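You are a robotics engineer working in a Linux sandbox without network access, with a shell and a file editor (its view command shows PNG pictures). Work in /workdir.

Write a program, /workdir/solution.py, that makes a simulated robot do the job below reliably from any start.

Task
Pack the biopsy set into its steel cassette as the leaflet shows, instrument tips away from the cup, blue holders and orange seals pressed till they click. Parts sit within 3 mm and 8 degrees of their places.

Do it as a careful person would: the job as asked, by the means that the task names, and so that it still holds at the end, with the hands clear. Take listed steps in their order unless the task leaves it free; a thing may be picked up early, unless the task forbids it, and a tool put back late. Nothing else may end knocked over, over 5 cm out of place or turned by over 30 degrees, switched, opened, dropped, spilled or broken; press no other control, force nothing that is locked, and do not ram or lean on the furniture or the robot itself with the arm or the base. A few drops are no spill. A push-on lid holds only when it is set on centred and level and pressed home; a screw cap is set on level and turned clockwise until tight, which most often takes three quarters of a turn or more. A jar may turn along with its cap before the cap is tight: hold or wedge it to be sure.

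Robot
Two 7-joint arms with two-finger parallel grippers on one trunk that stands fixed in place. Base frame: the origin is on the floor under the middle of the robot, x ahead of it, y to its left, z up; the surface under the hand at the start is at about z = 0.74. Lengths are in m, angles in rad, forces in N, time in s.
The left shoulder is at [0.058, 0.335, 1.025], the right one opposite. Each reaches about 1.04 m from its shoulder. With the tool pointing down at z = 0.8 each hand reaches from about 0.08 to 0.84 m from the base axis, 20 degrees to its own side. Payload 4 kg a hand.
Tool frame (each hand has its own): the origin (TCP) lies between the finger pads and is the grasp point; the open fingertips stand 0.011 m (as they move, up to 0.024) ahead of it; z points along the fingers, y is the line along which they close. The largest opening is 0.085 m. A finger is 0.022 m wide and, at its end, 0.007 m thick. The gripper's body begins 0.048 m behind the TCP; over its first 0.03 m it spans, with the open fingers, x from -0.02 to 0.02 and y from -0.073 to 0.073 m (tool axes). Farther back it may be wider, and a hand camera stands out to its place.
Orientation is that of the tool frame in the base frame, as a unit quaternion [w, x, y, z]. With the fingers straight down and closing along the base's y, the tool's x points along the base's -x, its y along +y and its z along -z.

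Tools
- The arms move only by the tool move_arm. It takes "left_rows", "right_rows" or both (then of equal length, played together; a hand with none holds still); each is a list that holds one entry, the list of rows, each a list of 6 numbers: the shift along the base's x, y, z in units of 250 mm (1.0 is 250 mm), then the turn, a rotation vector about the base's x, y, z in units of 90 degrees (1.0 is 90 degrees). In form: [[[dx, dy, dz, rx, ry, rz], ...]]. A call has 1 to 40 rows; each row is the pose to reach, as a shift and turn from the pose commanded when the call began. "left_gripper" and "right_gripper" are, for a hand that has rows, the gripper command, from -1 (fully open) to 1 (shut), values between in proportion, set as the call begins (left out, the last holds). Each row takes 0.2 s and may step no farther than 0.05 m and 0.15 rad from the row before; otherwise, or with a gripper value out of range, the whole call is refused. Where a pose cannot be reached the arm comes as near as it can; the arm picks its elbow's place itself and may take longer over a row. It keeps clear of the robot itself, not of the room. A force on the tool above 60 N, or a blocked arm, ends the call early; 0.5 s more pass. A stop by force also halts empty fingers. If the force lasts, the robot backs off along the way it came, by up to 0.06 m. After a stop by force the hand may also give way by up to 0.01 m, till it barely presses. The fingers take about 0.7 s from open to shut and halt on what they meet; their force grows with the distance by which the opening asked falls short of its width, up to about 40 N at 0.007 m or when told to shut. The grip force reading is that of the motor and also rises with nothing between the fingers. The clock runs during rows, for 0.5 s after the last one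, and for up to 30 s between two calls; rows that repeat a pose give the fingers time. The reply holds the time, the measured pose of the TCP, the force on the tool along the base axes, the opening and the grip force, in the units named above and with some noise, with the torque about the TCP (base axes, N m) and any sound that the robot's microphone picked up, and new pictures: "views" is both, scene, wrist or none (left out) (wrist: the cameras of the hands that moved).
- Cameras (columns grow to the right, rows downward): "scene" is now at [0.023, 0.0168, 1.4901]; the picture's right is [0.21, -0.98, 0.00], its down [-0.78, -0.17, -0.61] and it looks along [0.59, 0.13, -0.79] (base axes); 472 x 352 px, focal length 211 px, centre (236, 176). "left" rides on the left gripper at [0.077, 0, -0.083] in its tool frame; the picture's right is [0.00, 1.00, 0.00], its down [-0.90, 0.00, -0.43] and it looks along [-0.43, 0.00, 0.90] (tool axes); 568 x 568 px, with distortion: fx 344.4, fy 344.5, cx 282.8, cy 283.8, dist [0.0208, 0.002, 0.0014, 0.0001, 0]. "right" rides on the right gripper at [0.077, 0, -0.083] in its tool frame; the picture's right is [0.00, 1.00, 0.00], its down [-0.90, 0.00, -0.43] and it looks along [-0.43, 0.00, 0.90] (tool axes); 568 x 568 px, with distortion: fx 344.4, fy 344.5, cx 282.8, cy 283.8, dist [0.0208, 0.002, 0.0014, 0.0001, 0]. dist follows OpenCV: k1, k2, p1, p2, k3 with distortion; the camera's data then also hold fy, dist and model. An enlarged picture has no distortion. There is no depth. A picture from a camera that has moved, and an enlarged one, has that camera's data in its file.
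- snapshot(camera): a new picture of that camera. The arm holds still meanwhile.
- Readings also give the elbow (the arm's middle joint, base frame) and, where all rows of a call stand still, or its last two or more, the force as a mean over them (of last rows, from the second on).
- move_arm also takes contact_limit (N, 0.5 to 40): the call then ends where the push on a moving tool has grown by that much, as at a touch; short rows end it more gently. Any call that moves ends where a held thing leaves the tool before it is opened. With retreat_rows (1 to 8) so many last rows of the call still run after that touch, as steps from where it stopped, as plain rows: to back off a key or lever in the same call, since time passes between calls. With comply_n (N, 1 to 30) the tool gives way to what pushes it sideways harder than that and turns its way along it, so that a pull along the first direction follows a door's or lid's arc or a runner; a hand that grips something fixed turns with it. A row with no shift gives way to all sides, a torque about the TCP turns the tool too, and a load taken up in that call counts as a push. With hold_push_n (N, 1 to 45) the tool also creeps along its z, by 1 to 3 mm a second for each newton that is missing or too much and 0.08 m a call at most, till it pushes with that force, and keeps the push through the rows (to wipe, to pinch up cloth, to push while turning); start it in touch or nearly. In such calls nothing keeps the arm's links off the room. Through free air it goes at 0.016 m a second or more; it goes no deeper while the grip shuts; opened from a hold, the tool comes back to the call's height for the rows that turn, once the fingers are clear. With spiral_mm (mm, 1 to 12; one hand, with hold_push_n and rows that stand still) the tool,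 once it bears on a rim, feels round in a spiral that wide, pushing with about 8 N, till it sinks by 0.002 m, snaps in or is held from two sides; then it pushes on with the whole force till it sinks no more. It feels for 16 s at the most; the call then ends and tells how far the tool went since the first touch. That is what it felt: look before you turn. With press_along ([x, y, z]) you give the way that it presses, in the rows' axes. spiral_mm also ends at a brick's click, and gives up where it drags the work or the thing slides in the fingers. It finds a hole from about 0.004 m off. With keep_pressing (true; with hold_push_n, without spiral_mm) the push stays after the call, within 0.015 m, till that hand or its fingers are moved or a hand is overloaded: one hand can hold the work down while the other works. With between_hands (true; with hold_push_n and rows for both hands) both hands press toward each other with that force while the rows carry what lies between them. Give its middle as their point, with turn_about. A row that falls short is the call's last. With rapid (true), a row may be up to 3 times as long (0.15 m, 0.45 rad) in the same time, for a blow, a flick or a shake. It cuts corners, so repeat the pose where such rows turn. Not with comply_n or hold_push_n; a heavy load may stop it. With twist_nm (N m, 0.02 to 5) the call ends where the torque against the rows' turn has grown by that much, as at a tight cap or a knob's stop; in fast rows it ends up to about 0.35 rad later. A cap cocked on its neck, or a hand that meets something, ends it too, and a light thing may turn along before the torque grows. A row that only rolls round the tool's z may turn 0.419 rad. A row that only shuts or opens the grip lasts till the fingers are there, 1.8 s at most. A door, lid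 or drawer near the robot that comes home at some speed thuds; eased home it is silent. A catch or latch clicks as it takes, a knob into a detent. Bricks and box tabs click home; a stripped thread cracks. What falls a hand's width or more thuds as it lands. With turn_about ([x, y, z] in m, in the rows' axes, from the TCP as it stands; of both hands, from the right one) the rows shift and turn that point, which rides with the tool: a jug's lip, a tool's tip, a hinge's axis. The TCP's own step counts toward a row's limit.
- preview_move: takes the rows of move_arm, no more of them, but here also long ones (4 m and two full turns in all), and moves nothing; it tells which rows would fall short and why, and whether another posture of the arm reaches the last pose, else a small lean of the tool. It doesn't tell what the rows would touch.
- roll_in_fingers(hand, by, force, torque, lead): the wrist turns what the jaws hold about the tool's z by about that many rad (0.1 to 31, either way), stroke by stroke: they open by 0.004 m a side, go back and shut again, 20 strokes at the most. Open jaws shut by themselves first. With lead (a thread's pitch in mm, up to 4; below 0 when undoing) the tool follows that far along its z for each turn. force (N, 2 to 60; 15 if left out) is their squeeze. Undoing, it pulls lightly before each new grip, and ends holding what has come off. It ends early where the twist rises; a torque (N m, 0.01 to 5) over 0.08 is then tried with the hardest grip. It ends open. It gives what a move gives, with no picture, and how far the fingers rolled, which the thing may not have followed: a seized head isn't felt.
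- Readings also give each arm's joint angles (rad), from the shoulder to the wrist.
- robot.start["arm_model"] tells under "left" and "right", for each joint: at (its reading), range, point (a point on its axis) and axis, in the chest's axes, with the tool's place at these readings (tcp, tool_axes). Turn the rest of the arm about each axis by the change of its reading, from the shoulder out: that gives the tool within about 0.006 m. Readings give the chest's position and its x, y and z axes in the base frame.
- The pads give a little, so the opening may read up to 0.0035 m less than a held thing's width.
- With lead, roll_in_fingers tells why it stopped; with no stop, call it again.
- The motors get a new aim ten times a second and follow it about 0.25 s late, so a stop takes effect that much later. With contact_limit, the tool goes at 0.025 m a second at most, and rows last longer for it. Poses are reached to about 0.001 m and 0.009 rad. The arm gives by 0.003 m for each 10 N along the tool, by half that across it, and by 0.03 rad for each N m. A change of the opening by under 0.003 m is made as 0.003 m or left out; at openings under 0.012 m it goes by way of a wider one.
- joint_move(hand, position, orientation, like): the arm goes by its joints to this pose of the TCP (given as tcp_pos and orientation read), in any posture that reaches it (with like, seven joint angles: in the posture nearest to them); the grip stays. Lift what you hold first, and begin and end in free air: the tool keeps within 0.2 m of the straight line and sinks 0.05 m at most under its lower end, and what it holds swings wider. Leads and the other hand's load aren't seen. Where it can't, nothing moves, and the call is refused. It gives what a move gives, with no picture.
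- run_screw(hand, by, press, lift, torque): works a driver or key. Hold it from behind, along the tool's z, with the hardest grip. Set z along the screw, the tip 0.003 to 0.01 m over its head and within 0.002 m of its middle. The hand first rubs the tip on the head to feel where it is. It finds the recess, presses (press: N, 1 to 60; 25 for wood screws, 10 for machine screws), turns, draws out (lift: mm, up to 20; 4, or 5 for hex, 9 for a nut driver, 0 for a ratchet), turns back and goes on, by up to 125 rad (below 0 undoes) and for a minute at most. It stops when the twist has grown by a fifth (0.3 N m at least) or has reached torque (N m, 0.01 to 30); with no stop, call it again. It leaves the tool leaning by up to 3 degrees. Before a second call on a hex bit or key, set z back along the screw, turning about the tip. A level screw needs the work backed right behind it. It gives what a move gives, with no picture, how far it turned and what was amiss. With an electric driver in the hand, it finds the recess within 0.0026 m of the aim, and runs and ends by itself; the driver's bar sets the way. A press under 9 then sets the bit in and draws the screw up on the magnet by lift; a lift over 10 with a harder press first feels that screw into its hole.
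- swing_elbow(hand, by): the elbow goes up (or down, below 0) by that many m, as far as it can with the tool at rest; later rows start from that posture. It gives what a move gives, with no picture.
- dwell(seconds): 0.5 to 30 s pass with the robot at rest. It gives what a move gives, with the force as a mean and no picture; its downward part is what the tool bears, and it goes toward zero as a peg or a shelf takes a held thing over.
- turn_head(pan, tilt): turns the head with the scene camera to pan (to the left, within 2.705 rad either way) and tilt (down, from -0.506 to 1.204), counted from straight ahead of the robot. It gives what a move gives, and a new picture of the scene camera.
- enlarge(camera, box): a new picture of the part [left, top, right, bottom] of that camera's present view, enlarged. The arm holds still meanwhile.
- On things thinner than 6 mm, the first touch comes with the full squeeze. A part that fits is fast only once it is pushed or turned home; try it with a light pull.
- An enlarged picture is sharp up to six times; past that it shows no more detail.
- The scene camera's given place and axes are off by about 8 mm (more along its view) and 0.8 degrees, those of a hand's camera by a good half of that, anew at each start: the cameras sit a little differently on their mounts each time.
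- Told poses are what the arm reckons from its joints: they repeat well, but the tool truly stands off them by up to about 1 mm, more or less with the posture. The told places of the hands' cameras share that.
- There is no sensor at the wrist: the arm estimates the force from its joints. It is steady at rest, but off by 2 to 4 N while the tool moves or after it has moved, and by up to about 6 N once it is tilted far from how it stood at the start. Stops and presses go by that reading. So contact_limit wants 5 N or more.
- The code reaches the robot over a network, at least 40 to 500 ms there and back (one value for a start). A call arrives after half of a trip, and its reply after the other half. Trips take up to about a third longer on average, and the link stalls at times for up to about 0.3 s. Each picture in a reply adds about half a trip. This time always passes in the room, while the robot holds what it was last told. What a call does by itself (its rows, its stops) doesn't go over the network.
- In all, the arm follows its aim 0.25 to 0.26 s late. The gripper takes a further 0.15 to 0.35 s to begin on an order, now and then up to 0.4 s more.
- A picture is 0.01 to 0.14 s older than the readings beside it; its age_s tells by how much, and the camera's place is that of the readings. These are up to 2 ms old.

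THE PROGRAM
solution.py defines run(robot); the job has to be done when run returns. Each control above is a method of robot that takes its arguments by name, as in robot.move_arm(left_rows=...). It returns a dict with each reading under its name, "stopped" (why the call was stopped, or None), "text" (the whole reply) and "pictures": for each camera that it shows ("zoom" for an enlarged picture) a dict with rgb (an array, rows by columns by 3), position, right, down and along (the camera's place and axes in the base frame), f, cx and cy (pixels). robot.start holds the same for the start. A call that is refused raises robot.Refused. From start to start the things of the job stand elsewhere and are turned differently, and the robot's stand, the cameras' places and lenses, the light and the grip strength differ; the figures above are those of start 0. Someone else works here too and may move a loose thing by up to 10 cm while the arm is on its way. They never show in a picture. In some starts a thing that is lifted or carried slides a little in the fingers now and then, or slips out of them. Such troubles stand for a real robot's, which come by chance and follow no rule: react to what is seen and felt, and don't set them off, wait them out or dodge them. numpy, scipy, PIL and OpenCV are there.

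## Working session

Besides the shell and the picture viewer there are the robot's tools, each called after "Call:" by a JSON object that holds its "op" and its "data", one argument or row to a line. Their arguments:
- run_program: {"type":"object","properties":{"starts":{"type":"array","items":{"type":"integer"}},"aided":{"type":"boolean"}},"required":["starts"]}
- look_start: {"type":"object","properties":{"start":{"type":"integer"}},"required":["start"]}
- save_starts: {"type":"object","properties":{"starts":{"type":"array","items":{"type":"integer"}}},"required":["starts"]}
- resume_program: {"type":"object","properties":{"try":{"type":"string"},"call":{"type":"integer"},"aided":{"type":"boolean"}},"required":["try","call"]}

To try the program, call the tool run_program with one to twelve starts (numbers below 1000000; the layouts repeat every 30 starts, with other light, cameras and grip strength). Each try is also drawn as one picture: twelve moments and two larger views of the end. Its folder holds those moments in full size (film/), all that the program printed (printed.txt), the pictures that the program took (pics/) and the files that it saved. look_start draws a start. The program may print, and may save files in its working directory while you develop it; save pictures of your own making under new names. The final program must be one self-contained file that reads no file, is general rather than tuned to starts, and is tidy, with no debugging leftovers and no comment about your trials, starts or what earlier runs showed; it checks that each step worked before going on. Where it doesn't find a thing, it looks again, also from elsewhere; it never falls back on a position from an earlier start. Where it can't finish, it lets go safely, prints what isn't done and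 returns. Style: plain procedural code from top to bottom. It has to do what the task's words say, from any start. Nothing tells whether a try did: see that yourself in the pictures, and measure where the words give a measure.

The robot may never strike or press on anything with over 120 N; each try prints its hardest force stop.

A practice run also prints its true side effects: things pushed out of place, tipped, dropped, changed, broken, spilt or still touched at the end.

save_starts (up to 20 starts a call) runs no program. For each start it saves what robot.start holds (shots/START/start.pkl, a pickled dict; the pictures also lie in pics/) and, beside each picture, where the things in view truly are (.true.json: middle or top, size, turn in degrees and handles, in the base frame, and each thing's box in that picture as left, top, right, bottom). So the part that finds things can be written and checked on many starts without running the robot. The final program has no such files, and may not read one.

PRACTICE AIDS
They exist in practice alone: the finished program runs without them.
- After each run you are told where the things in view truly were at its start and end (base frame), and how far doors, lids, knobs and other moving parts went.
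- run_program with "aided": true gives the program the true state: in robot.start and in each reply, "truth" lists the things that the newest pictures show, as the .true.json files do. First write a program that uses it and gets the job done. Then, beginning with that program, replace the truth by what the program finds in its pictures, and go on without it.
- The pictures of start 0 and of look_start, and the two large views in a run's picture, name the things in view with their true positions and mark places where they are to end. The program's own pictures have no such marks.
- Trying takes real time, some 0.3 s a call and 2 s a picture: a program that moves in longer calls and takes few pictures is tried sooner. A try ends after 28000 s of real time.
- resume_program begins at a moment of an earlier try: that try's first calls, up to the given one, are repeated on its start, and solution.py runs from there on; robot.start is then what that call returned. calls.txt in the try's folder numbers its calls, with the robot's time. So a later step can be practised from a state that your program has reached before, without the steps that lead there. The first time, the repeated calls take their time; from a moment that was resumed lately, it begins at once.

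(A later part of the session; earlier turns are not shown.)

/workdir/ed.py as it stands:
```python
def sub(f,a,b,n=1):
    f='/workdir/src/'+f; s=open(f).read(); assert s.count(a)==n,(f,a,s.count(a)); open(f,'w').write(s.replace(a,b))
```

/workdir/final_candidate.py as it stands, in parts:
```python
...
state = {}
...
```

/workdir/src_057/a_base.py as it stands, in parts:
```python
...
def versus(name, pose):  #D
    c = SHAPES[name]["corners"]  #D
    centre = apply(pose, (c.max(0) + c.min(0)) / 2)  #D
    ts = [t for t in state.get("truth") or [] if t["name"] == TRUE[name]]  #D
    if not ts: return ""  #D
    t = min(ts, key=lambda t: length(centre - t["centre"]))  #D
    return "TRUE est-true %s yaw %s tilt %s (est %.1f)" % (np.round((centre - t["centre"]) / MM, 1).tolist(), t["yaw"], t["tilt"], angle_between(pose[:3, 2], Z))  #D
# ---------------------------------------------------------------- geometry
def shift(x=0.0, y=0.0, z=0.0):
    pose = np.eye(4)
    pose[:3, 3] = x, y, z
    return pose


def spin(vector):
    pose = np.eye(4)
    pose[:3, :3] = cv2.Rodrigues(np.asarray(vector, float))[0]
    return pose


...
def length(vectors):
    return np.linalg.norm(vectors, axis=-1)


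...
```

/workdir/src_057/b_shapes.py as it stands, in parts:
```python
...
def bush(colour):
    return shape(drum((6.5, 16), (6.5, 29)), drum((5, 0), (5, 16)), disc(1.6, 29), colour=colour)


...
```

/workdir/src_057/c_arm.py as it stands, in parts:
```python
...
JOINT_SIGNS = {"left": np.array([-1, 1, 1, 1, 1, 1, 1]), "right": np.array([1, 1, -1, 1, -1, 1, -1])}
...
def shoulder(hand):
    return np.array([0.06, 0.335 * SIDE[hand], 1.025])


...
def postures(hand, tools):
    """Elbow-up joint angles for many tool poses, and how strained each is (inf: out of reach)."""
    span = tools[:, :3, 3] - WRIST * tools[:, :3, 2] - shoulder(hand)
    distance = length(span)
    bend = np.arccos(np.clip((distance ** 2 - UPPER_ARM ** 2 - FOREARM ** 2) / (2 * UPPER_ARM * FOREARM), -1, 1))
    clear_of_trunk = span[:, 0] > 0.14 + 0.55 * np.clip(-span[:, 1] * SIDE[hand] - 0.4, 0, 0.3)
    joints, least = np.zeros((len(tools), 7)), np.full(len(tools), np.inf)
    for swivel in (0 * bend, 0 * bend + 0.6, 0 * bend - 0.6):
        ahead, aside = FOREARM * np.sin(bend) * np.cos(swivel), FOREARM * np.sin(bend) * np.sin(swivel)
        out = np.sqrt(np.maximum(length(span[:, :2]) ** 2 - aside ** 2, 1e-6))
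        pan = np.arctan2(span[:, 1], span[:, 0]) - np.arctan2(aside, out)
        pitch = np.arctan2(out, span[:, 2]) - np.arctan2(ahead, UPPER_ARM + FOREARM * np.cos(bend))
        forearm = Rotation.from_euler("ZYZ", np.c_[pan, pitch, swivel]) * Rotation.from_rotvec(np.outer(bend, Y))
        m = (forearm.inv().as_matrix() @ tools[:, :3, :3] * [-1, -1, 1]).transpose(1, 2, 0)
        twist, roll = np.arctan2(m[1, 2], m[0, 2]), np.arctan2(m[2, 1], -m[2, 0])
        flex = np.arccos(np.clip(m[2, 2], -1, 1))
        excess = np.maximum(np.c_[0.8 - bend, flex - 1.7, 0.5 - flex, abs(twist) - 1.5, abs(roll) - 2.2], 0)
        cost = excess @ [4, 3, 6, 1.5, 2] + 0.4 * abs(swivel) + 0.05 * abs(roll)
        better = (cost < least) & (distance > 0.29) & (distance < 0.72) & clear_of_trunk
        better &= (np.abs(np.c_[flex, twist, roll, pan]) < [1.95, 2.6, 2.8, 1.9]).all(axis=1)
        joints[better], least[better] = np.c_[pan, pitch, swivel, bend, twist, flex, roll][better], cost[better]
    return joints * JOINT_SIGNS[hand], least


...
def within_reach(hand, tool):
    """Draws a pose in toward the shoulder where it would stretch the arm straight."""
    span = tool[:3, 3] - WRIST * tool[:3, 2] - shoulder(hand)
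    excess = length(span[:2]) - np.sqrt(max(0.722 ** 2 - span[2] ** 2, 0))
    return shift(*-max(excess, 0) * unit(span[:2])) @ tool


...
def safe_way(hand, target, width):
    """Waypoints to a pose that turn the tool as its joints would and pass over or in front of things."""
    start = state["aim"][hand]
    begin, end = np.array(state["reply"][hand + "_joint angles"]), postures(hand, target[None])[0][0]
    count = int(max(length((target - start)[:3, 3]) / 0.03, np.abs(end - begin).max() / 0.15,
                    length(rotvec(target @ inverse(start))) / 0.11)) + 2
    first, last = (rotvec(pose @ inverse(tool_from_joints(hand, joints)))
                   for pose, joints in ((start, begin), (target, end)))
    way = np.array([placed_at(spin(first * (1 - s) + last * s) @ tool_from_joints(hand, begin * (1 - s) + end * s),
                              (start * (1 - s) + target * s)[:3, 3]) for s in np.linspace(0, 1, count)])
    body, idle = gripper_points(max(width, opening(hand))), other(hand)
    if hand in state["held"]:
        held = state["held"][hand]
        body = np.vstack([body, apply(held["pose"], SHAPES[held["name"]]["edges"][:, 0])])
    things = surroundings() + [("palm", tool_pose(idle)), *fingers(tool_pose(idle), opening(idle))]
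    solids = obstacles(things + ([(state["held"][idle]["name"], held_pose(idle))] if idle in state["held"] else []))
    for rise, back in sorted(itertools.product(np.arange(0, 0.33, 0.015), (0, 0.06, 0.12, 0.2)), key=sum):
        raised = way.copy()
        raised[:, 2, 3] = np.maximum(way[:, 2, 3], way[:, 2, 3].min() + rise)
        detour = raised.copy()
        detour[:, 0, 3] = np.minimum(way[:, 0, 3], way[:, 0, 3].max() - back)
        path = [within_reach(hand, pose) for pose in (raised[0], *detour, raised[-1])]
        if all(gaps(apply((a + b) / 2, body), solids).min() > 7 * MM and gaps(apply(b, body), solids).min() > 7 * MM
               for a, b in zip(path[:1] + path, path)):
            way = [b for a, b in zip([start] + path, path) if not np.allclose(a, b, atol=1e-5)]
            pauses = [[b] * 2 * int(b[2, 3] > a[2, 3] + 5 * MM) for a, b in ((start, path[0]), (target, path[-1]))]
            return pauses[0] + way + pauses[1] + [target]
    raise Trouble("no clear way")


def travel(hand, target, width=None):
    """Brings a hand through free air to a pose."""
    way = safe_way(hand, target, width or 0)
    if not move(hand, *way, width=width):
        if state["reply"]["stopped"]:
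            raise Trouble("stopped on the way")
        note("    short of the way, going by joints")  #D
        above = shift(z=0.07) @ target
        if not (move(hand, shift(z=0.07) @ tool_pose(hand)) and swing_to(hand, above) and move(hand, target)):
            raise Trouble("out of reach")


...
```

Call:
{"op": "run_program", "data": {
  "starts": [500,530,560,590,539,550,554,555],
  "aided": true
}}

```text
start 500: the program ran to its end; ended at 1496 s after 815 calls; force stops 0; side effects: none; picture: runs/058_start500/film.png
truly, at the start (base frame, m): ball probe middle [0.568, 0.154, 0.765], turned 180.0 degrees; blunt obturator middle [0.568, 0.222, 0.765], turned 180.0 degrees; tissue tamper middle [0.568, 0.12, 0.765], turned 180.0 degrees; depth gauge middle [0.567, 0.189, 0.765], turned -180.0 degrees; white guide bush middle [0.778, -0.358, 0.746], turned 3.0 degrees; black guide bush middle [0.779, -0.297, 0.762], turned 174.0 degrees; pink guide bush middle [0.614, -0.417, 0.754], turned -177.0 degrees; small steel cup middle [0.697, -0.23, 0.762], turned -15.0 degrees; steam indicator vial middle [0.877, -0.29, 0.756], turned -110.0 degrees; cassette lid middle [0.552, -0.05, 0.766], turned -90.0 degrees; notched silicone bar middle [0.508, 0.331, 0.746], turned 36.0 degrees; notched silicone bar middle [0.586, 0.333, 0.746], turned 2.0 degrees; silicone guide block middle [0.704, -0.338, 0.755], turned 157.0 degrees; tamper seal middle [0.598, -0.299, 0.756], turned -68.0 degrees; tamper seal middle [0.503, -0.3, 0.756], turned -33.0 degrees; biopsy set board middle [0.635, -0.05, 0.755], turned -90.0 degrees
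truly, at the end (base frame, m): ball probe middle [0.669, -0.007, 0.769], turned -90.0 degrees; blunt obturator middle [0.7, -0.007, 0.769], turned -90.0 degrees; tissue tamper middle [0.729, -0.006, 0.769], turned -90.0 degrees; depth gauge middle [0.76, -0.007, 0.769], turned -90.0 degrees; white guide bush middle [0.666, -0.135, 0.772], turned 112.0 degrees; black guide bush middle [0.69, -0.136, 0.771], turned 175.0 degrees; pink guide bush middle [0.715, -0.136, 0.771], turned -142.0 degrees; small steel cup middle [0.757, -0.124, 0.766], turned -22.0 degrees; steam indicator vial middle [0.694, -0.1, 0.768], turned -121.0 degrees; cassette lid middle [0.714, -0.05, 0.798], turned -90.0 degrees; notched silicone bar middle [0.714, -0.056, 0.764], turned 90.0 degrees; notched silicone bar middle [0.714, 0.028, 0.764], turned 90.0 degrees; silicone guide block middle [0.69, -0.136, 0.76], turned 90.0 degrees; tamper seal middle [0.714, -0.18, 0.8], turned -120.0 degrees
Mishap with the white bush: it slipped out of the fingers
The set is packed and sealed.

start 530: the program ran to its end; ended at 1529 s after 856 calls; force stops 0; side effects: none; picture: runs/058_start530/film.png
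truly, at the start (base frame, m): ball probe middle [0.568, 0.154, 0.765], turned 180.0 degrees; blunt obturator middle [0.568, 0.222, 0.765], turned 180.0 degrees; tissue tamper middle [0.568, 0.12, 0.765], turned 180.0 degrees; depth gauge middle [0.567, 0.189, 0.765], turned -180.0 degrees; white guide bush middle [0.778, -0.358, 0.746], turned 3.0 degrees; black guide bush middle [0.779, -0.297, 0.762], turned 174.0 degrees; pink guide bush middle [0.614, -0.417, 0.754], turned -177.0 degrees; small steel cup middle [0.697, -0.23, 0.762], turned -15.0 degrees; steam indicator vial middle [0.877, -0.29, 0.756], turned -110.0 degrees; cassette lid middle [0.552, -0.05, 0.766], turned -90.0 degrees; notched silicone bar middle [0.508, 0.331, 0.746], turned 36.0 degrees; notched silicone bar middle [0.586, 0.333, 0.746], turned 2.0 degrees; silicone guide block middle [0.704, -0.338, 0.755], turned 157.0 degrees; tamper seal middle [0.598, -0.299, 0.756], turned -68.0 degrees; tamper seal middle [0.503, -0.3, 0.756], turned -33.0 degrees; biopsy set board middle [0.635, -0.05, 0.755], turned -90.0 degrees
truly, at the end (base frame, m): ball probe middle [0.67, -0.006, 0.769], turned -90.0 degrees; blunt obturator middle [0.7, -0.006, 0.769], turned -90.0 degrees; tissue tamper middle [0.729, -0.006, 0.769], turned -90.0 degrees; depth gauge middle [0.76, -0.006, 0.769], turned -90.0 degrees; white guide bush middle [0.665, -0.136, 0.771], turned 161.0 degrees; black guide bush middle [0.691, -0.136, 0.771], turned 174.0 degrees; pink guide bush middle [0.715, -0.136, 0.771], turned -143.0 degrees; small steel cup middle [0.757, -0.124, 0.766], turned -15.0 degrees; steam indicator vial middle [0.695, -0.1, 0.768], turned -123.0 degrees; cassette lid middle [0.714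, -0.05, 0.798], turned -90.0 degrees; notched silicone bar middle [0.715, -0.056, 0.764], turned 90.0 degrees; notched silicone bar middle [0.715, 0.028, 0.764], turned -90.0 degrees; silicone guide block middle [0.691, -0.136, 0.76], turned 90.0 degrees; tamper seal middle [0.714, -0.18, 0.8], turned -172.0 degrees
Mishap with the bar: it has slid in the fingers
Mishap with the white bush: it slipped out of the fingers
Mishap with the cup: it slipped out of the fingers
The set is packed and sealed.

start 560: the program ran to its end; ended at 1412 s after 724 calls; force stops 0; side effects: none; picture: runs/058_start560/film.png
truly, at the start (base frame, m): ball probe middle [0.568, 0.154, 0.765], turned 180.0 degrees; blunt obturator middle [0.568, 0.222, 0.765], turned 180.0 degrees; tissue tamper middle [0.568, 0.12, 0.765], turned 180.0 degrees; depth gauge middle [0.567, 0.189, 0.765], turned -180.0 degrees; white guide bush middle [0.778, -0.358, 0.746], turned 3.0 degrees; black guide bush middle [0.779, -0.297, 0.762], turned 174.0 degrees; pink guide bush middle [0.614, -0.417, 0.754], turned -177.0 degrees; small steel cup middle [0.697, -0.23, 0.762], turned -15.0 degrees; steam indicator vial middle [0.877, -0.29, 0.756], turned -110.0 degrees; cassette lid middle [0.552, -0.05, 0.766], turned -90.0 degrees; notched silicone bar middle [0.508, 0.331, 0.746], turned 36.0 degrees; notched silicone bar middle [0.586, 0.333, 0.746], turned 2.0 degrees; silicone guide block middle [0.704, -0.338, 0.755], turned 157.0 degrees; tamper seal middle [0.598, -0.299, 0.756], turned -68.0 degrees; tamper seal middle [0.503, -0.3, 0.756], turned -33.0 degrees; biopsy set board middle [0.635, -0.05, 0.755], turned -90.0 degrees
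truly, at the end (base frame, m): ball probe middle [0.67, -0.006, 0.769], turned -89.0 degrees; blunt obturator middle [0.701, -0.006, 0.769], turned -91.0 degrees; tissue tamper middle [0.73, -0.006, 0.769], turned -90.0 degrees; depth gauge middle [0.76, -0.006, 0.769], turned -90.0 degrees; white guide bush middle [0.666, -0.135, 0.771], turned 167.0 degrees; black guide bush middle [0.691, -0.136, 0.771], turned 175.0 degrees; pink guide bush middle [0.716, -0.136, 0.771], turned -142.0 degrees; small steel cup middle [0.757, -0.124, 0.766], turned -16.0 degrees; steam indicator vial middle [0.695, -0.1, 0.768], turned -123.0 degrees; cassette lid middle [0.716, -0.05, 0.798], turned -90.0 degrees; notched silicone bar middle [0.715, -0.056, 0.764], turned 90.0 degrees; notched silicone bar middle [0.716, 0.028, 0.764], turned 90.0 degrees; silicone guide block middle [0.691, -0.136, 0.76], turned 90.0 degrees; tamper seal middle [0.715, -0.18, 0.8], turned -127.0 degrees
The set is packed and sealed.

start 590: the program ran to its end; ended at 868 s after 465 calls; force stops 0; side effects: none; picture: runs/058_start590/film.png
truly, at the start (base frame, m): ball probe middle [0.568, 0.154, 0.765], turned 180.0 degrees; blunt obturator middle [0.568, 0.222, 0.765], turned 180.0 degrees; tissue tamper middle [0.568, 0.12, 0.765], turned 180.0 degrees; depth gauge middle [0.567, 0.189, 0.765], turned -180.0 degrees; white guide bush middle [0.778, -0.358, 0.746], turned 3.0 degrees; black guide bush middle [0.779, -0.297, 0.762], turned 174.0 degrees; pink guide bush middle [0.614, -0.417, 0.754], turned -177.0 degrees; small steel cup middle [0.697, -0.23, 0.762], turned -15.0 degrees; steam indicator vial middle [0.877, -0.29, 0.756], turned -110.0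 degrees; cassette lid middle [0.552, -0.05, 0.766], turned -90.0 degrees; notched silicone bar middle [0.508, 0.331, 0.746], turned 36.0 degrees; notched silicone bar middle [0.586, 0.333, 0.746], turned 2.0 degrees; silicone guide block middle [0.704, -0.338, 0.755], turned 157.0 degrees; tamper seal middle [0.598, -0.299, 0.756], turned -68.0 degrees; tamper seal middle [0.503, -0.3, 0.756], turned -33.0 degrees; biopsy set board middle [0.635, -0.05, 0.755], turned -90.0 degrees
truly, at the end (base frame, m): ball probe middle [0.669, -0.005, 0.769], turned -90.0 degrees; blunt obturator middle [0.7, -0.005, 0.769], turned -90.0 degrees; tissue tamper middle [0.73, -0.005, 0.769], turned -90.0 degrees; depth gauge middle [0.759, -0.005, 0.769], turned -90.0 degrees; white guide bush middle [0.787, -0.356, 0.746], turned 10.0 degrees; black guide bush middle [0.779, -0.297, 0.762], turned 174.0 degrees; small steel cup middle [0.697, -0.23, 0.762], turned -15.0 degrees; cassette lid middle [0.552, -0.05, 0.766], turned -90.0 degrees; notched silicone bar middle [0.715, -0.055, 0.764], turned 90.0 degrees; notched silicone bar middle [0.715, 0.029, 0.764], turned 90.0 degrees; silicone guide block middle [0.691, -0.135, 0.76], turned 90.0 degrees; tamper seal middle [0.503, -0.3, 0.756], turned -33.0 degrees
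Mishap with the bar: the fingers missed it
Mishap with the white bush: it found no way there; nothing moved
Mishap with the white bush: stopped on the way
Mishap with the white bush: stopped on the way
Mishap with the white bush: stopped on the way
Mishap with the white bush: stopped on the way
Mishap with the white bush: stopped on the way
Mishap with the white bush: stopped on the way
Mishap with the white bush: stopped on the way
Mishap with the white bush: the fingers missed it
Stopped, white bush: the fingers missed it
Not done: white bush, black bush, pink bush, vial, cup, lid, seal, seal

start 539: the program ran to its end; ended at 1386 s after 777 calls; force stops 0; side effects: none; picture: runs/058_start539/film.png
truly, at the start (base frame, m): ball probe middle [0.568, 0.154, 0.765], turned 180.0 degrees; blunt obturator middle [0.568, 0.222, 0.765], turned 180.0 degrees; tissue tamper middle [0.568, 0.12, 0.765], turned 180.0 degrees; depth gauge middle [0.567, 0.189, 0.765], turned -180.0 degrees; white guide bush middle [0.66, -0.275, 0.762], turned -90.0 degrees; black guide bush middle [0.721, -0.355, 0.746], turned -13.0 degrees; pink guide bush middle [0.433, -0.355, 0.754], turned -69.0 degrees; small steel cup middle [0.903, -0.294, 0.754], turned -101.0 degrees; steam indicator vial middle [0.584, -0.441, 0.756], turned -125.0 degrees; cassette lid middle [0.552, -0.05, 0.766], turned -90.0 degrees; notched silicone bar middle [0.842, 0.256, 0.746], turned 177.0 degrees; notched silicone bar middle [0.703, 0.288, 0.746], turned -63.0 degrees; silicone guide block middle [0.745, -0.305, 0.755], turned -90.0 degrees; tamper seal middle [0.755, -0.417, 0.748], turned 149.0 degrees; tamper seal middle [0.71, -0.444, 0.748], turned -114.0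 degrees; biopsy set board middle [0.635, -0.05, 0.755], turned -90.0 degrees
truly, at the end (base frame, m): ball probe middle [0.67, -0.006, 0.769], turned -90.0 degrees; blunt obturator middle [0.7, -0.006, 0.769], turned -90.0 degrees; tissue tamper middle [0.73, -0.006, 0.769], turned -90.0 degrees; depth gauge middle [0.761, -0.007, 0.769], turned -90.0 degrees; white guide bush middle [0.666, -0.135, 0.771], turned -92.0 degrees; black guide bush middle [0.691, -0.136, 0.771], turned -101.0 degrees; pink guide bush middle [0.716, -0.136, 0.771], turned 39.0 degrees; small steel cup middle [0.757, -0.124, 0.766], turned -148.0 degrees; steam indicator vial middle [0.695, -0.1, 0.768], turned -53.0 degrees; cassette lid middle [0.715, -0.049, 0.798], turned -91.0 degrees; notched silicone bar middle [0.716, 0.028, 0.764], turned 90.0 degrees; notched silicone bar middle [0.715, -0.056, 0.764], turned -90.0 degrees; silicone guide block middle [0.691, -0.136, 0.76], turned -91.0 degrees; tamper seal middle [0.714, -0.18, 0.8], turned -54.0 degrees
The set is packed and sealed.

start 550: the program ran to its end; ended at 1267 s after 727 calls; force stops 0; side effects: none; picture: runs/058_start550/film.png
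truly, at the start (base frame, m): ball probe middle [0.568, 0.154, 0.765], turned 180.0 degrees; blunt obturator middle [0.568, 0.222, 0.765], turned 180.0 degrees; tissue tamper middle [0.568, 0.12, 0.765], turned 180.0 degrees; depth gauge middle [0.567, 0.189, 0.765], turned -180.0 degrees; white guide bush middle [0.67, -0.357, 0.746], turned 172.0 degrees; black guide bush middle [0.739, -0.349, 0.754], turned 119.0 degrees; pink guide bush middle [0.449, -0.098, 0.754], turned -158.0 degrees; small steel cup middle [0.554, -0.385, 0.754], turned -64.0 degrees; steam indicator vial middle [0.5, -0.375, 0.756], turned -141.0 degrees; cassette lid middle [0.552, -0.05, 0.766], turned -90.0 degrees; notched silicone bar middle [0.794, 0.212, 0.754], turned -54.0 degrees; notched silicone bar middle [0.632, 0.283, 0.746], turned 104.0 degrees; silicone guide block middle [0.722, -0.273, 0.755], turned -36.0 degrees; tamper seal middle [0.785, -0.23, 0.756], turned 170.0 degrees; tamper seal middle [0.432, -0.209, 0.748], turned 27.0 degrees; biopsy set board middle [0.635, -0.05, 0.755], turned -90.0 degrees
truly, at the end (base frame, m): ball probe middle [0.67, -0.007, 0.769], turned -90.0 degrees; blunt obturator middle [0.7, -0.008, 0.769], turned -90.0 degrees; tissue tamper middle [0.73, -0.006, 0.769], turned -90.0 degrees; depth gauge middle [0.761, -0.007, 0.769], turned -90.0 degrees; white guide bush middle [0.667, -0.136, 0.771], turned 19.0 degrees; black guide bush middle [0.692, -0.136, 0.771], turned 127.0 degrees; pink guide bush middle [0.717, -0.136, 0.771], turned 127.0 degrees; small steel cup middle [0.757, -0.124, 0.766], turned 11.0 degrees; steam indicator vial middle [0.695, -0.101, 0.768], turned 177.0 degrees; cassette lid middle [0.716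, -0.051, 0.798], turned -90.0 degrees; notched silicone bar middle [0.715, -0.056, 0.764], turned 90.0 degrees; notched silicone bar middle [0.715, 0.028, 0.764], turned 90.0 degrees; silicone guide block middle [0.691, -0.136, 0.76], turned -90.0 degrees; tamper seal middle [0.715, -0.18, 0.8], turned -148.0 degrees
The set is packed and sealed.

start 554: the program ran to its end; ended at 1134 s after 701 calls; force stops 0; side effects: none; picture: runs/058_start554/film.png
truly, at the start (base frame, m): ball probe middle [0.468, 0.254, 0.765], turned 180.0 degrees; blunt obturator middle [0.468, 0.322, 0.765], turned 180.0 degrees; tissue tamper middle [0.468, 0.22, 0.765], turned 180.0 degrees; depth gauge middle [0.467, 0.289, 0.765], turned -180.0 degrees; white guide bush middle [0.579, -0.184, 0.762], turned -122.0 degrees; black guide bush middle [0.56, -0.215, 0.762], turned -90.0 degrees; pink guide bush middle [0.625, -0.299, 0.754], turned -141.0 degrees; small steel cup middle [0.678, -0.301, 0.754], turned -44.0 degrees; steam indicator vial middle [0.561, -0.333, 0.756], turned 92.0 degrees; cassette lid middle [0.452, 0.05, 0.766], turned -90.0 degrees; notched silicone bar middle [0.607, 0.386, 0.75], turned 69.0 degrees; notched silicone bar middle [0.625, 0.25, 0.759], turned -90.0 degrees; silicone guide block middle [0.645, -0.205, 0.755], turned -90.0 degrees; tamper seal middle [0.505, -0.21, 0.756], turned 160.0 degrees; instrument cassette middle [0.615, 0.05, 0.775], turned -90.0 degrees; biopsy set board middle [0.535, 0.05, 0.755], turned -90.0 degrees
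truly, at the end (base frame, m): ball probe middle [0.57, 0.094, 0.769], turned -90.0 degrees; blunt obturator middle [0.6, 0.094, 0.769], turned -90.0 degrees; tissue tamper middle [0.63, 0.093, 0.769], turned -90.0 degrees; depth gauge middle [0.661, 0.094, 0.769], turned -90.0 degrees; white guide bush middle [0.565, -0.036, 0.771], turned -140.0 degrees; pink guide bush middle [0.616, -0.036, 0.771], turned -142.0 degrees; small steel cup middle [0.657, -0.024, 0.766], turned -15.0 degrees; steam indicator vial middle [0.595, 0.0, 0.768], turned 102.0 degrees; cassette lid middle [0.615, 0.05, 0.798], turned -90.0 degrees; notched silicone bar middle [0.615, 0.044, 0.764], turned 90.0 degrees; notched silicone bar middle [0.615, 0.128, 0.764], turned -90.0 degrees; silicone guide block middle [0.59, -0.036, 0.76], turned -90.0 degrees; tamper seal middle [0.614, -0.08, 0.8], turned 9.0 degrees
The set is packed and sealed.

start 555: the program ran to its end; ended at 1302 s after 760 calls; force stops 0; side effects: none; picture: runs/058_start555/film.png
truly, at the start (base frame, m): ball probe middle [0.518, 0.204, 0.765], turned 180.0 degrees; blunt obturator middle [0.518, 0.272, 0.765], turned 180.0 degrees; tissue tamper middle [0.518, 0.17, 0.765], turned 180.0 degrees; depth gauge middle [0.517, 0.239, 0.765], turned -180.0 degrees; white guide bush middle [0.713, -0.339, 0.754], turned -69.0 degrees; black guide bush middle [0.674, -0.244, 0.762], turned -149.0 degrees; pink guide bush middle [0.781, -0.212, 0.746], turned -93.0 degrees; small steel cup middle [0.583, -0.383, 0.754], turned -42.0 degrees; steam indicator vial middle [0.485, -0.331, 0.756], turned 98.0 degrees; cassette lid middle [0.502, 0.0, 0.766], turned -90.0 degrees; notched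 silicone bar middle [0.707, 0.291, 0.754], turned 79.0 degrees; notched silicone bar middle [0.639, 0.408, 0.746], turned -119.0 degrees; silicone guide block middle [0.723, -0.274, 0.755], turned -17.0 degrees; tamper seal middle [0.427, -0.337, 0.748], turned -145.0 degrees; tamper seal middle [0.631, -0.167, 0.756], turned 58.0 degrees; biopsy set board middle [0.585, 0.0, 0.755], turned -90.0 degrees
truly, at the end (base frame, m): ball probe middle [0.621, 0.044, 0.769], turned -90.0 degrees; blunt obturator middle [0.651, 0.044, 0.769], turned -90.0 degrees; tissue tamper middle [0.68, 0.045, 0.769], turned -90.0 degrees; depth gauge middle [0.711, 0.044, 0.769], turned -90.0 degrees; white guide bush middle [0.616, -0.085, 0.771], turned -68.0 degrees; pink guide bush middle [0.667, -0.085, 0.771], turned 36.0 degrees; small steel cup middle [0.707, -0.073, 0.766], turned -74.0 degrees; steam indicator vial middle [0.646, -0.049, 0.768], turned 38.0 degrees; cassette lid middle [0.666, 0.001, 0.798], turned -90.0 degrees; notched silicone bar middle [0.666, 0.079, 0.764], turned 90.0 degrees; notched silicone bar middle [0.666, -0.005, 0.764], turned 90.0 degrees; silicone guide block middle [0.642, -0.085, 0.76], turned -90.0 degrees; tamper seal middle [0.665, -0.129, 0.8], turned -110.0 degrees
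The set is packed and sealed.
```

```bash
cd /workdir
grep -v 'stock\|  cassette\|photo' runs/058_start590/log.txt | sed -n '/STEP white/,$p' | sed 's/  */ /g; s/, /,/g; s/TRUE est-true/T/' | cut -c1-330 | sed -n '3,20p'; for s in 500 530 560; do echo; sed -n '/STEP white/,/STEP black/p' runs/058_start$s/log.txt | grep 'settled\|plan\|TROUBLE\|draw\|stopped\|reach' | sed 's/  */ /g; s/, /,/g; s/TRUE est-true.*//' | cut -c1-105; done
```

```text
 786.5 127 r [753.8,-311.6,869.1] [0.2,-13.1,1.4] err [0.7,-0.3,0.0] F [0.0,0.5,-0.2] w 0.085 0.0 stops so far: 1
 787.8 129 examine white bush 0.62/0 0.62/1 [778.5,-345.7,744.1] [63.2,63.6,-72.3] T [0.6,-2.1,0.1] yaw 3.0 tilt 86 (est 82.2)
 787.8 132 settled [778.1,-345.4,745.8] [65.3,67.0,-70.0] T [0.4,-1.9,0.8] yaw 3.0 tilt 86 (est 86.0)
 787.8 134 plan white bush 13.18 337 | pick right g3 3.4 [779,-367,767,-3,3,91] | place right g3 1.8 [516,-261,775,2,4,-45] | take right g16 1.1 [507,-252,774,-56,23,125] | place right g16 0.7 [706,-296,784,20,-34,58] | take right g12 0.0 [712,-281,789,0,-8,0] | seat right g12 0.1 [663,-137,797,0,-8,0]
 787.8 134 opens 8
 802.2 134 r [765.2,-337.1,1097.1] [55.4,-132.0,-46.7] err [0.8,-1.0,0.1] F [0.0,8.0,3.8] w 0.0211 0.1 stops so far: 1
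 805.8 134 r [689.1,-381.8,1097.3] [-45.1,103.3,82.4] err [51.3,6.9,0.3] F [1.5,5.3,5.8] w 0.0211 0.1 right hand out of reach,approached as far as the arm can: row 12 (row 12: joint 3,6 at its end (1 is at the shoulder); short by 0.01 m and 0.105 rad) stops so far: 1
 805.8 134 short of the way,going by joints
 806.8 134 r [689.1,-382.0,1167.0] [-44.8,103.3,82.4] err [0.0,-0.2,-0.3] F [0.8,3.4,3.8] w 0.0211 0.1 stops so far: 1
 806.8 134 TROUBLE white bush it found no way there; nothing moved
 810.1 135 r [683.3,-386.3,1136.6] [-93.8,109.7,66.2] err [12.4,14.3,1.5] F [0.8,4.5,4.5] w 0.085 0.0 the right upper arm leant on something,up to 19 N stops so far: 2 stopped in row 13 (right hand): the arm was blocked; the commanded pose is now the measured one
 810.1 135 TROUBLE white bush stopped on the way
 811.2 135 r [681.4,-382.3,1142.5] [-95.8,109.4,65.6] err [12.1,19.3,37.4] F [0.4,5.4,4.4] w 0.085 0.1 the right upper arm leant on something,up to 46 N hardest press of base,trunk or arm so far: 35 N stops so far: 3 stopped in row 2 (right hand): the arm was blocked; the commanded pose is now the measured one
 811.2 135 TROUBLE white bush stopped on the way
 812.4 135 r [679.9,-378.7,1146.9] [-97.7,109.2,64.5] err [11.4,21.2,41.8] F [0.9,8.6,4.2] w 0.085 0.1 the right upper arm leant on something,up to 39 N hardest press of base,trunk or arm so far: 35 N stops so far: 4 stopped in row 2 (right hand): the arm was blocked (upper arm on something outside); the commanded pose is now th
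 812.4 135 TROUBLE white bush stopped on the way
 813.5 135 r [679.5,-375.0,1150.3] [-99.7,108.8,64.1] err [12.1,24.0,30.2] F [-0.2,6.6,5.5] w 0.085 0.0 the right upper arm leant on something,up to 27 N hardest press of base,trunk or arm so far: 35 N stops so far: 5 stopped in row 2 (right hand): the arm was blocked; the commanded pose is now the measured one
 813.5 135 TROUBLE white bush stopped on the way

 794.9 136 settled [778.5,-343.2,745.3] [65.3,67.0,-70.0] 
 794.9 138 plan white bush 22.34 341 | pinch right g46 7.4 [773,-375,770,-15,-9,91] | place right g46 7.0
 794.9 138 draw in 1.3 [821.2,-367.4,770.2] [-0.4,-20.0,-2.4]
 826.4 143 settled [760.3,-344.3,745.3] [112.7,18.6,-120.9] 
 826.4 145 plan white bush 15.19 220 | pick right g28 8.6 [723,-362,766,22,-53,9] | place right g28 3.5 [
 848.1 145 r [723.7,-362.8,796.4] [22.4,-52.6,9.3] err [0.5,0.4,0.2] F [0.3,-4.3,-1.4] w 0.0 29.5 stopped
 848.1 145 TROUBLE white bush it slipped out of the fingers
 856.2 151 settled [757.7,-353.1,745.3] [121.5,2.7,-130.2] 
 856.2 153 plan white bush 13.69 355 | pick right g51 3.4 [745,-360,766,3,3,93] | place right g51 2.4 [51
 887.9 153 r [518.4,-270.6,773.9] [3.9,0.9,44.9] err [-0.1,0.1,2.4] F [-0.6,-1.3,1.8] w 0.0288 38.2 stopp
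 900.3 158 settled [532.6,-275.6,753.3] [-96.8,40.1,103.8] 
 900.3 160 plan white bush 4.92 108 | pick right g16 1.1 [508,-251,774,-56,23,125] | place right g16 0.7 
 930.5 160 r [707.8,-295.0,784.8] [19.5,-34.4,57.7] err [0.7,-0.3,2.6] F [1.8,-3.5,-0.2] w 0.0121 37.6 st
 943.6 163 settled [717.1,-278.7,747.9] [-0.0,-0.0,-0.4] 
 943.6 165 plan white bush 0.10 16 | pick right g12 0.0 [714,-279,788,0,-8,0] | seat right g12 0.1 [663,-
1010.7 166 r [673.0,-132.7,811.6] [1.7,-9.7,18.3] err [0.6,-0.6,5.3] F [2.1,-2.1,1.3] w 0.0 30.5 stopped 

 793.2 138 settled [777.4,-343.9,745.7] [65.2,67.0,-69.9] 
 793.2 140 plan white bush 13.19 339 | pick right g3 3.4 [778,-365,767,-3,3,92] | place right g3 1.8 [515
 811.6 140 r [688.1,-380.1,1096.5] [-45.3,103.2,82.9] err [50.0,7.3,-0.4] F [2.2,2.5,0.5] w 0.0212 0.0 ri
 868.1 145 settled [528.4,-274.6,753.7] [-96.6,40.3,103.6] 
 868.1 147 plan white bush 4.95 107 | pick right g16 1.1 [504,-250,774,-56,23,125] | place right g16 0.7 
 896.7 147 r [705.3,-294.6,824.0] [19.8,-34.3,58.0] err [0.2,0.9,-0.1] F [1.7,-2.7,-0.2] w 0.0 29.6 stopp
 896.7 147 TROUBLE white bush it slipped out of the fingers
 904.6 151 settled [700.0,-280.2,748.3] [0.0,-0.0,-0.4] 
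 904.6 153 plan white bush 0.10 16 | pick right g12 0.0 [697,-280,789,0,-8,0] | seat right g12 0.1 [663,-

 802.7 128 settled [779.0,-344.6,745.2] [63.9,64.7,-71.7] 
 802.7 130 plan white bush 15.17 153 | pick right g18 10.2 [774,-373,769,22,-1,-85] | place right g18 1.8
 860.1 134 settled [716.6,-279.3,748.2] [-0.0,0.0,74.6] 
 860.1 135 plan white bush 0.10 16 | pick right g12 0.0 [713,-279,789,0,-8,0] | seat right g12 0.1 [664,-
 921.6 136 r [674.2,-133.5,810.7] [1.8,-9.9,18.3] err [-0.0,0.0,2.7] F [0.6,1.5,1.4] w 0.0 27.0 stopped i
```

```bash
cd /workdir && python3 - <<'EOF'
from ed import sub
sub('c_arm.py','''        better = (cost < least) & (distance > 0.29) & (distance < 0.72) & clear_of_trunk
        better &= (np.abs(np.c_[flex, twist, roll, pan]) < [1.95, 2.6, 2.8, 1.9]).all(axis=1)
''','''        in_range = (np.abs(np.c_[flex, twist, roll, pan]) < [1.95, 2.6, 2.8, 1.9]).all(axis=1)
        cost[~(in_range & (distance > 0.29) & (distance < 0.72) & clear_of_trunk)] += 100
        better = cost < least
''')
sub('c_arm.py','    return joints * JOINT_SIGNS[hand], least\n','    return joints * JOINT_SIGNS[hand], np.where(least < 100, least, np.inf)\n')
sub('c_arm.py','"""Elbow-up joint angles for many tool poses, and how strained each is (inf: out of reach)."""','"""Elbow-up joint angles that come nearest to many tool poses, and how strained each is (inf: out of reach)."""')
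EOF
./build.sh -f; ls runs/0[3-5]*/log.txt | wc -l; for p in 'leant on' 'short of the way' 'out of reach' 'stopped on the way' 'no clear way'; do echo "$p: $(grep -l "$p" runs/0[3-5]*/log.txt | sed 's/runs\///; s/_start/:/; s/\/log.txt//' | tr '\n' ' ')"; done; grep -h 'short of the way' -B1 runs/0[3-5]*/log.txt | grep err | sed 's/  */ /g; s/, /,/g; s/F \[.*approached as far as the arm can//' | cut -c1-200 | head
```

```text
1862 solution.py
108
leant on: 058:590 
short of the way: 032:157 043:457 045:217 047:243 047:251 058:530 058:590 
out of reach: 032:157 043:457 045:217 047:243 047:251 058:530 058:590 
stopped on the way: 043:305 058:590 
no clear way: 
 49.8 1 l [628.8,89.7,884.2] [7.2,-56.8,-0.5] err [4.4,7.6,6.2] : row 37 (row 37: joint 1 at its end (1 is at the shoulder); short by 0.004 m and 0.087 rad)
 53.5 1 l [627.4,88.7,885.2] [5.6,-59.0,1.3] err [4.7,7.9,7.7] : row 36 (row 36: joint 1 at its end (1 is at the shoulder); short by 0.003 m and 0.07 rad)
 53.8 1 l [625.4,84.7,888.8] [2.0,-62.4,3.9] err [6.3,10.8,10.4] : row 35 (row 35: joint 1 at its end (1 is at the shoulder); short by 0.004 m and 0.087 rad)
1052.4 183 l [522.3,66.4,1156.3] [15.1,149.8,-22.4] err [117.8,-62.2,-0.1] : row 9 (row 9: joint 6 at its end (1 is at the shoulder); short by 0.007 m and 0.087 rad)
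 46.9 1 l [620.6,33.7,937.0] [-38.2,-10.5,91.0] err [42.5,43.3,59.5] : row 7 (row 7: joint 1,7 at its end (1 is at the shoulder); short by 0.004 m and 0.07 rad)
1378.4 266 r [522.4,-107.4,915.4] [27.9,-59.4,11.6] err [162.4,412.6,-114.6] : row 12 (row 12: joint 4 at its end (1 is at the shoulder); short by 0.009 m and 0.017 rad)
 811.6 140 r [688.1,-380.1,1096.5] [-45.3,103.2,82.9] err [50.0,7.3,-0.4] : row 12 (row 12: joint 3,6 at its end (1 is at the shoulder); short by 0.01 m and 0.105 rad)
 805.8 134 r [689.1,-381.8,1097.3] [-45.1,103.3,82.4] err [51.3,6.9,0.3] : row 12 (row 12: joint 3,6 at its end (1 is at the shoulder); short by 0.01 m and 0.105 rad) stops so far: 1
```

```bash
cd /workdir && grep -n 'def brief' -A2 src/a_base.py | cut -c1-200; grep -n 'brief(tool_pose\|brief(here\|err' src/c_arm.py | cut -c1-160; cat > wild.py <<'EOF'
import re,glob,numpy as np,solution as S
pat=re.compile(r'\s*([\d.]+)\s+\d+\s+([lr]) \[([^\]]*)\] \[([^\]]*)\] err')
tot=0;rows=[]
for f in sorted(glob.glob('runs/0[3-5]*/log.txt')):
    last={}
    P={'l':[],'r':[]}
    for l in open(f):
        m=pat.match(l)
        if m: P[m[2]].append((float(m[1]),S.shift(*np.array(eval(m[3]))/1e3)@S.spin(np.radians(eval(m[4])))@S.DOWN))
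    for k,h in (('l','left'),('r','right')):
        if not P[k]: continue
        T=np.array([p for _,p in P[k]]); q,c=S.postures(h,T)
        far=np.r_[True,S.length(np.diff(T[:,:3,3],axis=0))>0.06]; tot+=far.sum()
        for i in np.flatnonzero(far&(c==np.inf)):
            sp=T[i,:3,3]-S.WRIST*T[i,:3,2]-S.shoulder(h)
            rows.append((f[5:-8].replace('_start',':'),P[k][i][0],k,round(S.length(sp),3),round(sp[0],2),round(T[i,2,2],2),np.round(q[i,4:],1).tolist()))
print(tot,len(rows))
print('far',sum(r[3]>=.72 for r in rows),'wild',sum(r[5]>-.2 for r in rows))
for r in [r for r in rows if r[3]<.72][::2][:14]+[r for r in rows if r[3]>=.72][:8]: print(*r)
EOF
python3 wild.py
```

```text
39:def brief(pose):  #D
40-    return "%s %s" % (np.round(pose[:3, 3] / MM, 1).tolist(), np.round(np.degrees(rotvec(pose)), 1).tolist())  #D
41-TRUE = {"white bush": "white guide bush", "black bush": "black guide bush", "pink bush": "pink guide bush", "cup": "small steel cup", "vial": "steam indicator vial", "seal": "tamper seal", "block":
104:    note("    ", hand[0], brief(tool_pose(hand) @ DOWN), "err", np.round((tool_pose(hand) - target)[:3, 3] / MM, 1).tolist(), "F", force(hand).tolist(), "w"
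17888 21
far 15 wild 6
045:217 1049.2 l 0.483 0.35 0.89 [2.0, 2.1, 2.6]
047:251 1378.4 r 0.237 0.22 -0.41 [-2.8, 1.3, 2.4]
057:526 893.6 r 0.29 0.21 -0.99 [-0.0, 0.5, 0.1]
030:152 371.6 r 0.722 0.62 -0.98 [-0.2, 1.7, -1.2]
032:157 332.4 r 0.723 0.61 -0.98 [-0.2, 1.6, -1.5]
043:457 377.5 r 0.724 0.61 -0.98 [-0.2, 1.7, -1.5]
043:466 343.4 r 0.724 0.62 -0.98 [-0.1, 1.7, -1.2]
044:196 368.9 r 0.724 0.62 -0.98 [-0.1, 1.7, -1.2]
044:228 1294.8 r 0.726 0.66 -1.0 [0.0, 1.6, -0.4]
045:212 380.3 r 0.722 0.59 -0.98 [-0.1, 1.7, -1.6]
045:217 1071.2 l 0.734 0.68 -0.96 [-0.2, 1.9, 0.3]
```

```bash
cd /workdir && python3 - <<'EOF'
from ed import sub
sub('c_arm.py','        above = shift(z=0.07) @ target\n','        above = within_reach(hand, shift(z=0.07) @ target)\n')
EOF
./build.sh -f; cat > wild2.py <<'EOF'
import re,sys,glob,numpy as np,importlib.util
from multiprocessing import Pool
s=importlib.util.spec_from_file_location('S',sys.argv[1]); S=importlib.util.module_from_spec(s); s.loader.exec_module(S)
import solution as N
pat=re.compile(r'\s*([\d.]+)\s+\d+\s+([lr]) \[([^\]]*)\] \[([^\]]*)\] err')
S.gaps=lambda *a:np.ones(1); S.obstacles=lambda *a:0; S.surroundings=lambda:[]; S.tool_pose=lambda h:np.eye(4); S.opening=lambda h:0; S.gripper_points=lambda w:np.zeros((1,3))
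def one(f):
    rows=[];P={'l':[],'r':[]}
    for l in open(f):
        m=pat.match(l)
        if m: P[m[2]].append((float(m[1]),S.shift(*np.array(eval(m[3]))/1e3)@S.spin(np.radians(eval(m[4])))@S.DOWN))
    for k,h in (('l','left'),('r','right')):
        if not P[k]: continue
        T=np.array([p for _,p in P[k]]); q,c=N.postures(h,T)
        for i in np.flatnonzero((S.length(np.diff(T[:,:3,3],axis=0))>0.06)&(T[1:,2,2]<-.2)&(T[:-1,2,2]<-.2)):
            S.state.update(aim={h:T[i]},reply={h+'_joint angles':q[i]},held={})
            W=np.array(S.safe_way(h,T[i+1],0)); sp=S.length(W[:,:3,3]-S.WRIST*W[:,:3,2]-S.shoulder(h))
            rows.append((f[5:-8].replace('_start',':'),P[k][i+1][0],k,round(float(np.degrees(np.arccos(-W[:,2,2].max())-np.arccos(-T[i:i+2,2,2].max())))),round(float(sp.min()),3)))
    return rows
with Pool(4) as p: R=sum(p.map(one,sorted(glob.glob('runs/0[3-5]*/log.txt'))),[])
print(len(R),'extra tilt',[r[3] for r in sorted(R,key=lambda r:-r[3])[:20]]); print('nearest',[r[4] for r in sorted(R,key=lambda r:r[4])[:12]])
EOF
export OMP_NUM_THREADS=1; python3 wild2.py final_candidate.py; python3 wild2.py solution.py
```

```text
1862 solution.py
17661 extra tilt [151, 145, 129, 84, 83, 83, 71, 71, 68, 68, 8, 5, 3, 2, 1, 1, 1, 1, 1, 1]
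nearest [0.237, 0.242, 0.252, 0.28, 0.281, 0.282, 0.283, 0.283, 0.286, 0.29, 0.291, 0.292]
17661 extra tilt [8, 3, 2, 1, 1, 1, 1, 1, 1, 1, 1, 1, 1, 1, 1, 1, 1, 1, 1, 1]
nearest [0.237, 0.24, 0.242, 0.29, 0.291, 0.292, 0.292, 0.292, 0.293, 0.294, 0.294, 0.294]
```

```bash
cd /workdir && wc -l solution.py && awk 'length>120' solution.py | head; grep -n -i -E 'note\(|truth|pickle|open\(|#D' solution.py | head; cp -r src src_059; python3 -c "import ast;ast.parse(open('solution.py').read())"; python3 -m pyflakes solution.py 2>/dev/null | head; ls
```

```text
1862 solution.py
__pycache__
ask1.py
ask2.py
ask3.py
ast1.py
audit.py
ax1.py
ax2.py
ax3.py
ax4.py
bu1.py
bu2.py
bu3.py
bu4.py
bu5.py
bu6.py
build.sh
cal1.py
cal10.py
cal11.py
cal12.py
cal2.py
cal3.py
cal4.py
cal5.py
cal6.py
cal7.py
cal8.pkl
cal8.py
cal9.py
cam1.py
cam2.py
cas6.pkl
cb1.py
cb2.py
chk1.py
chk2.py
cq.py
cu10.py
cu7.py
cu8.py
cu9.py
cup1.py
cup2.py
cup3.py
cup4.py
cup5.py
d1.py
d2.py
d3.py
det1.py
dev.py
dr1.py
e.py
ed.py
emp.py
endf.py
endv.py
er1.py
ev.sh
ex1.py
ex2.py
ex3.py
ex4.py
ext.py
final_candidate.py
fit1.py
fix10.py
fl1.py
gr1.py
gr2.py
h1.py
h2.py
h3.py
h4.py
hs.py
ih.py
ih1.py
ih2.py
ih3.py
ih4.py
inj.py
leaf1.py
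leaf2.py
leaf3.py
lf1.py
lf2.py
lf3.py
lf4.py
lg.sh
lib0.py
lk1.py
ls1.py
m.png
m1.png
m2.png
mc.py
mc2.py
mc3.py
meas1.py
meas2.py
meas3.py
meas4.py
meas5.py
mkresume.py
mont.py
mv.py
off.py
ov.py
ov2.py
ov3.py
ph1.py
pics
pl4.py
pl5.py
pl6.py
pl7.py
pl8.py
plan1.py
plan2.py
plan3.py
qd.py
rank.py
reg.py
reg2.py
regcmp.py
runs
rv.py
sc1.py
set1.py
shots
sl1.py
sl2.py
sl3.py
sl4.py
slide1.py
slips.py
sm.py
solution.py
src
src_022
src_023
src_024
src_025
src_026
src_027
src_029
src_033
src_034
src_044
src_047
src_048
src_055
src_057
src_059
st1.py
st2.py
st3.py
st4.py
st5.py
start0
stk.py
tab.py
tab2.py
tb.sh
tr.py
tune.py
tune2.py
us1.py
vm.py
vv.py
wb.py
wild.py
wild2.py
wr.py
```

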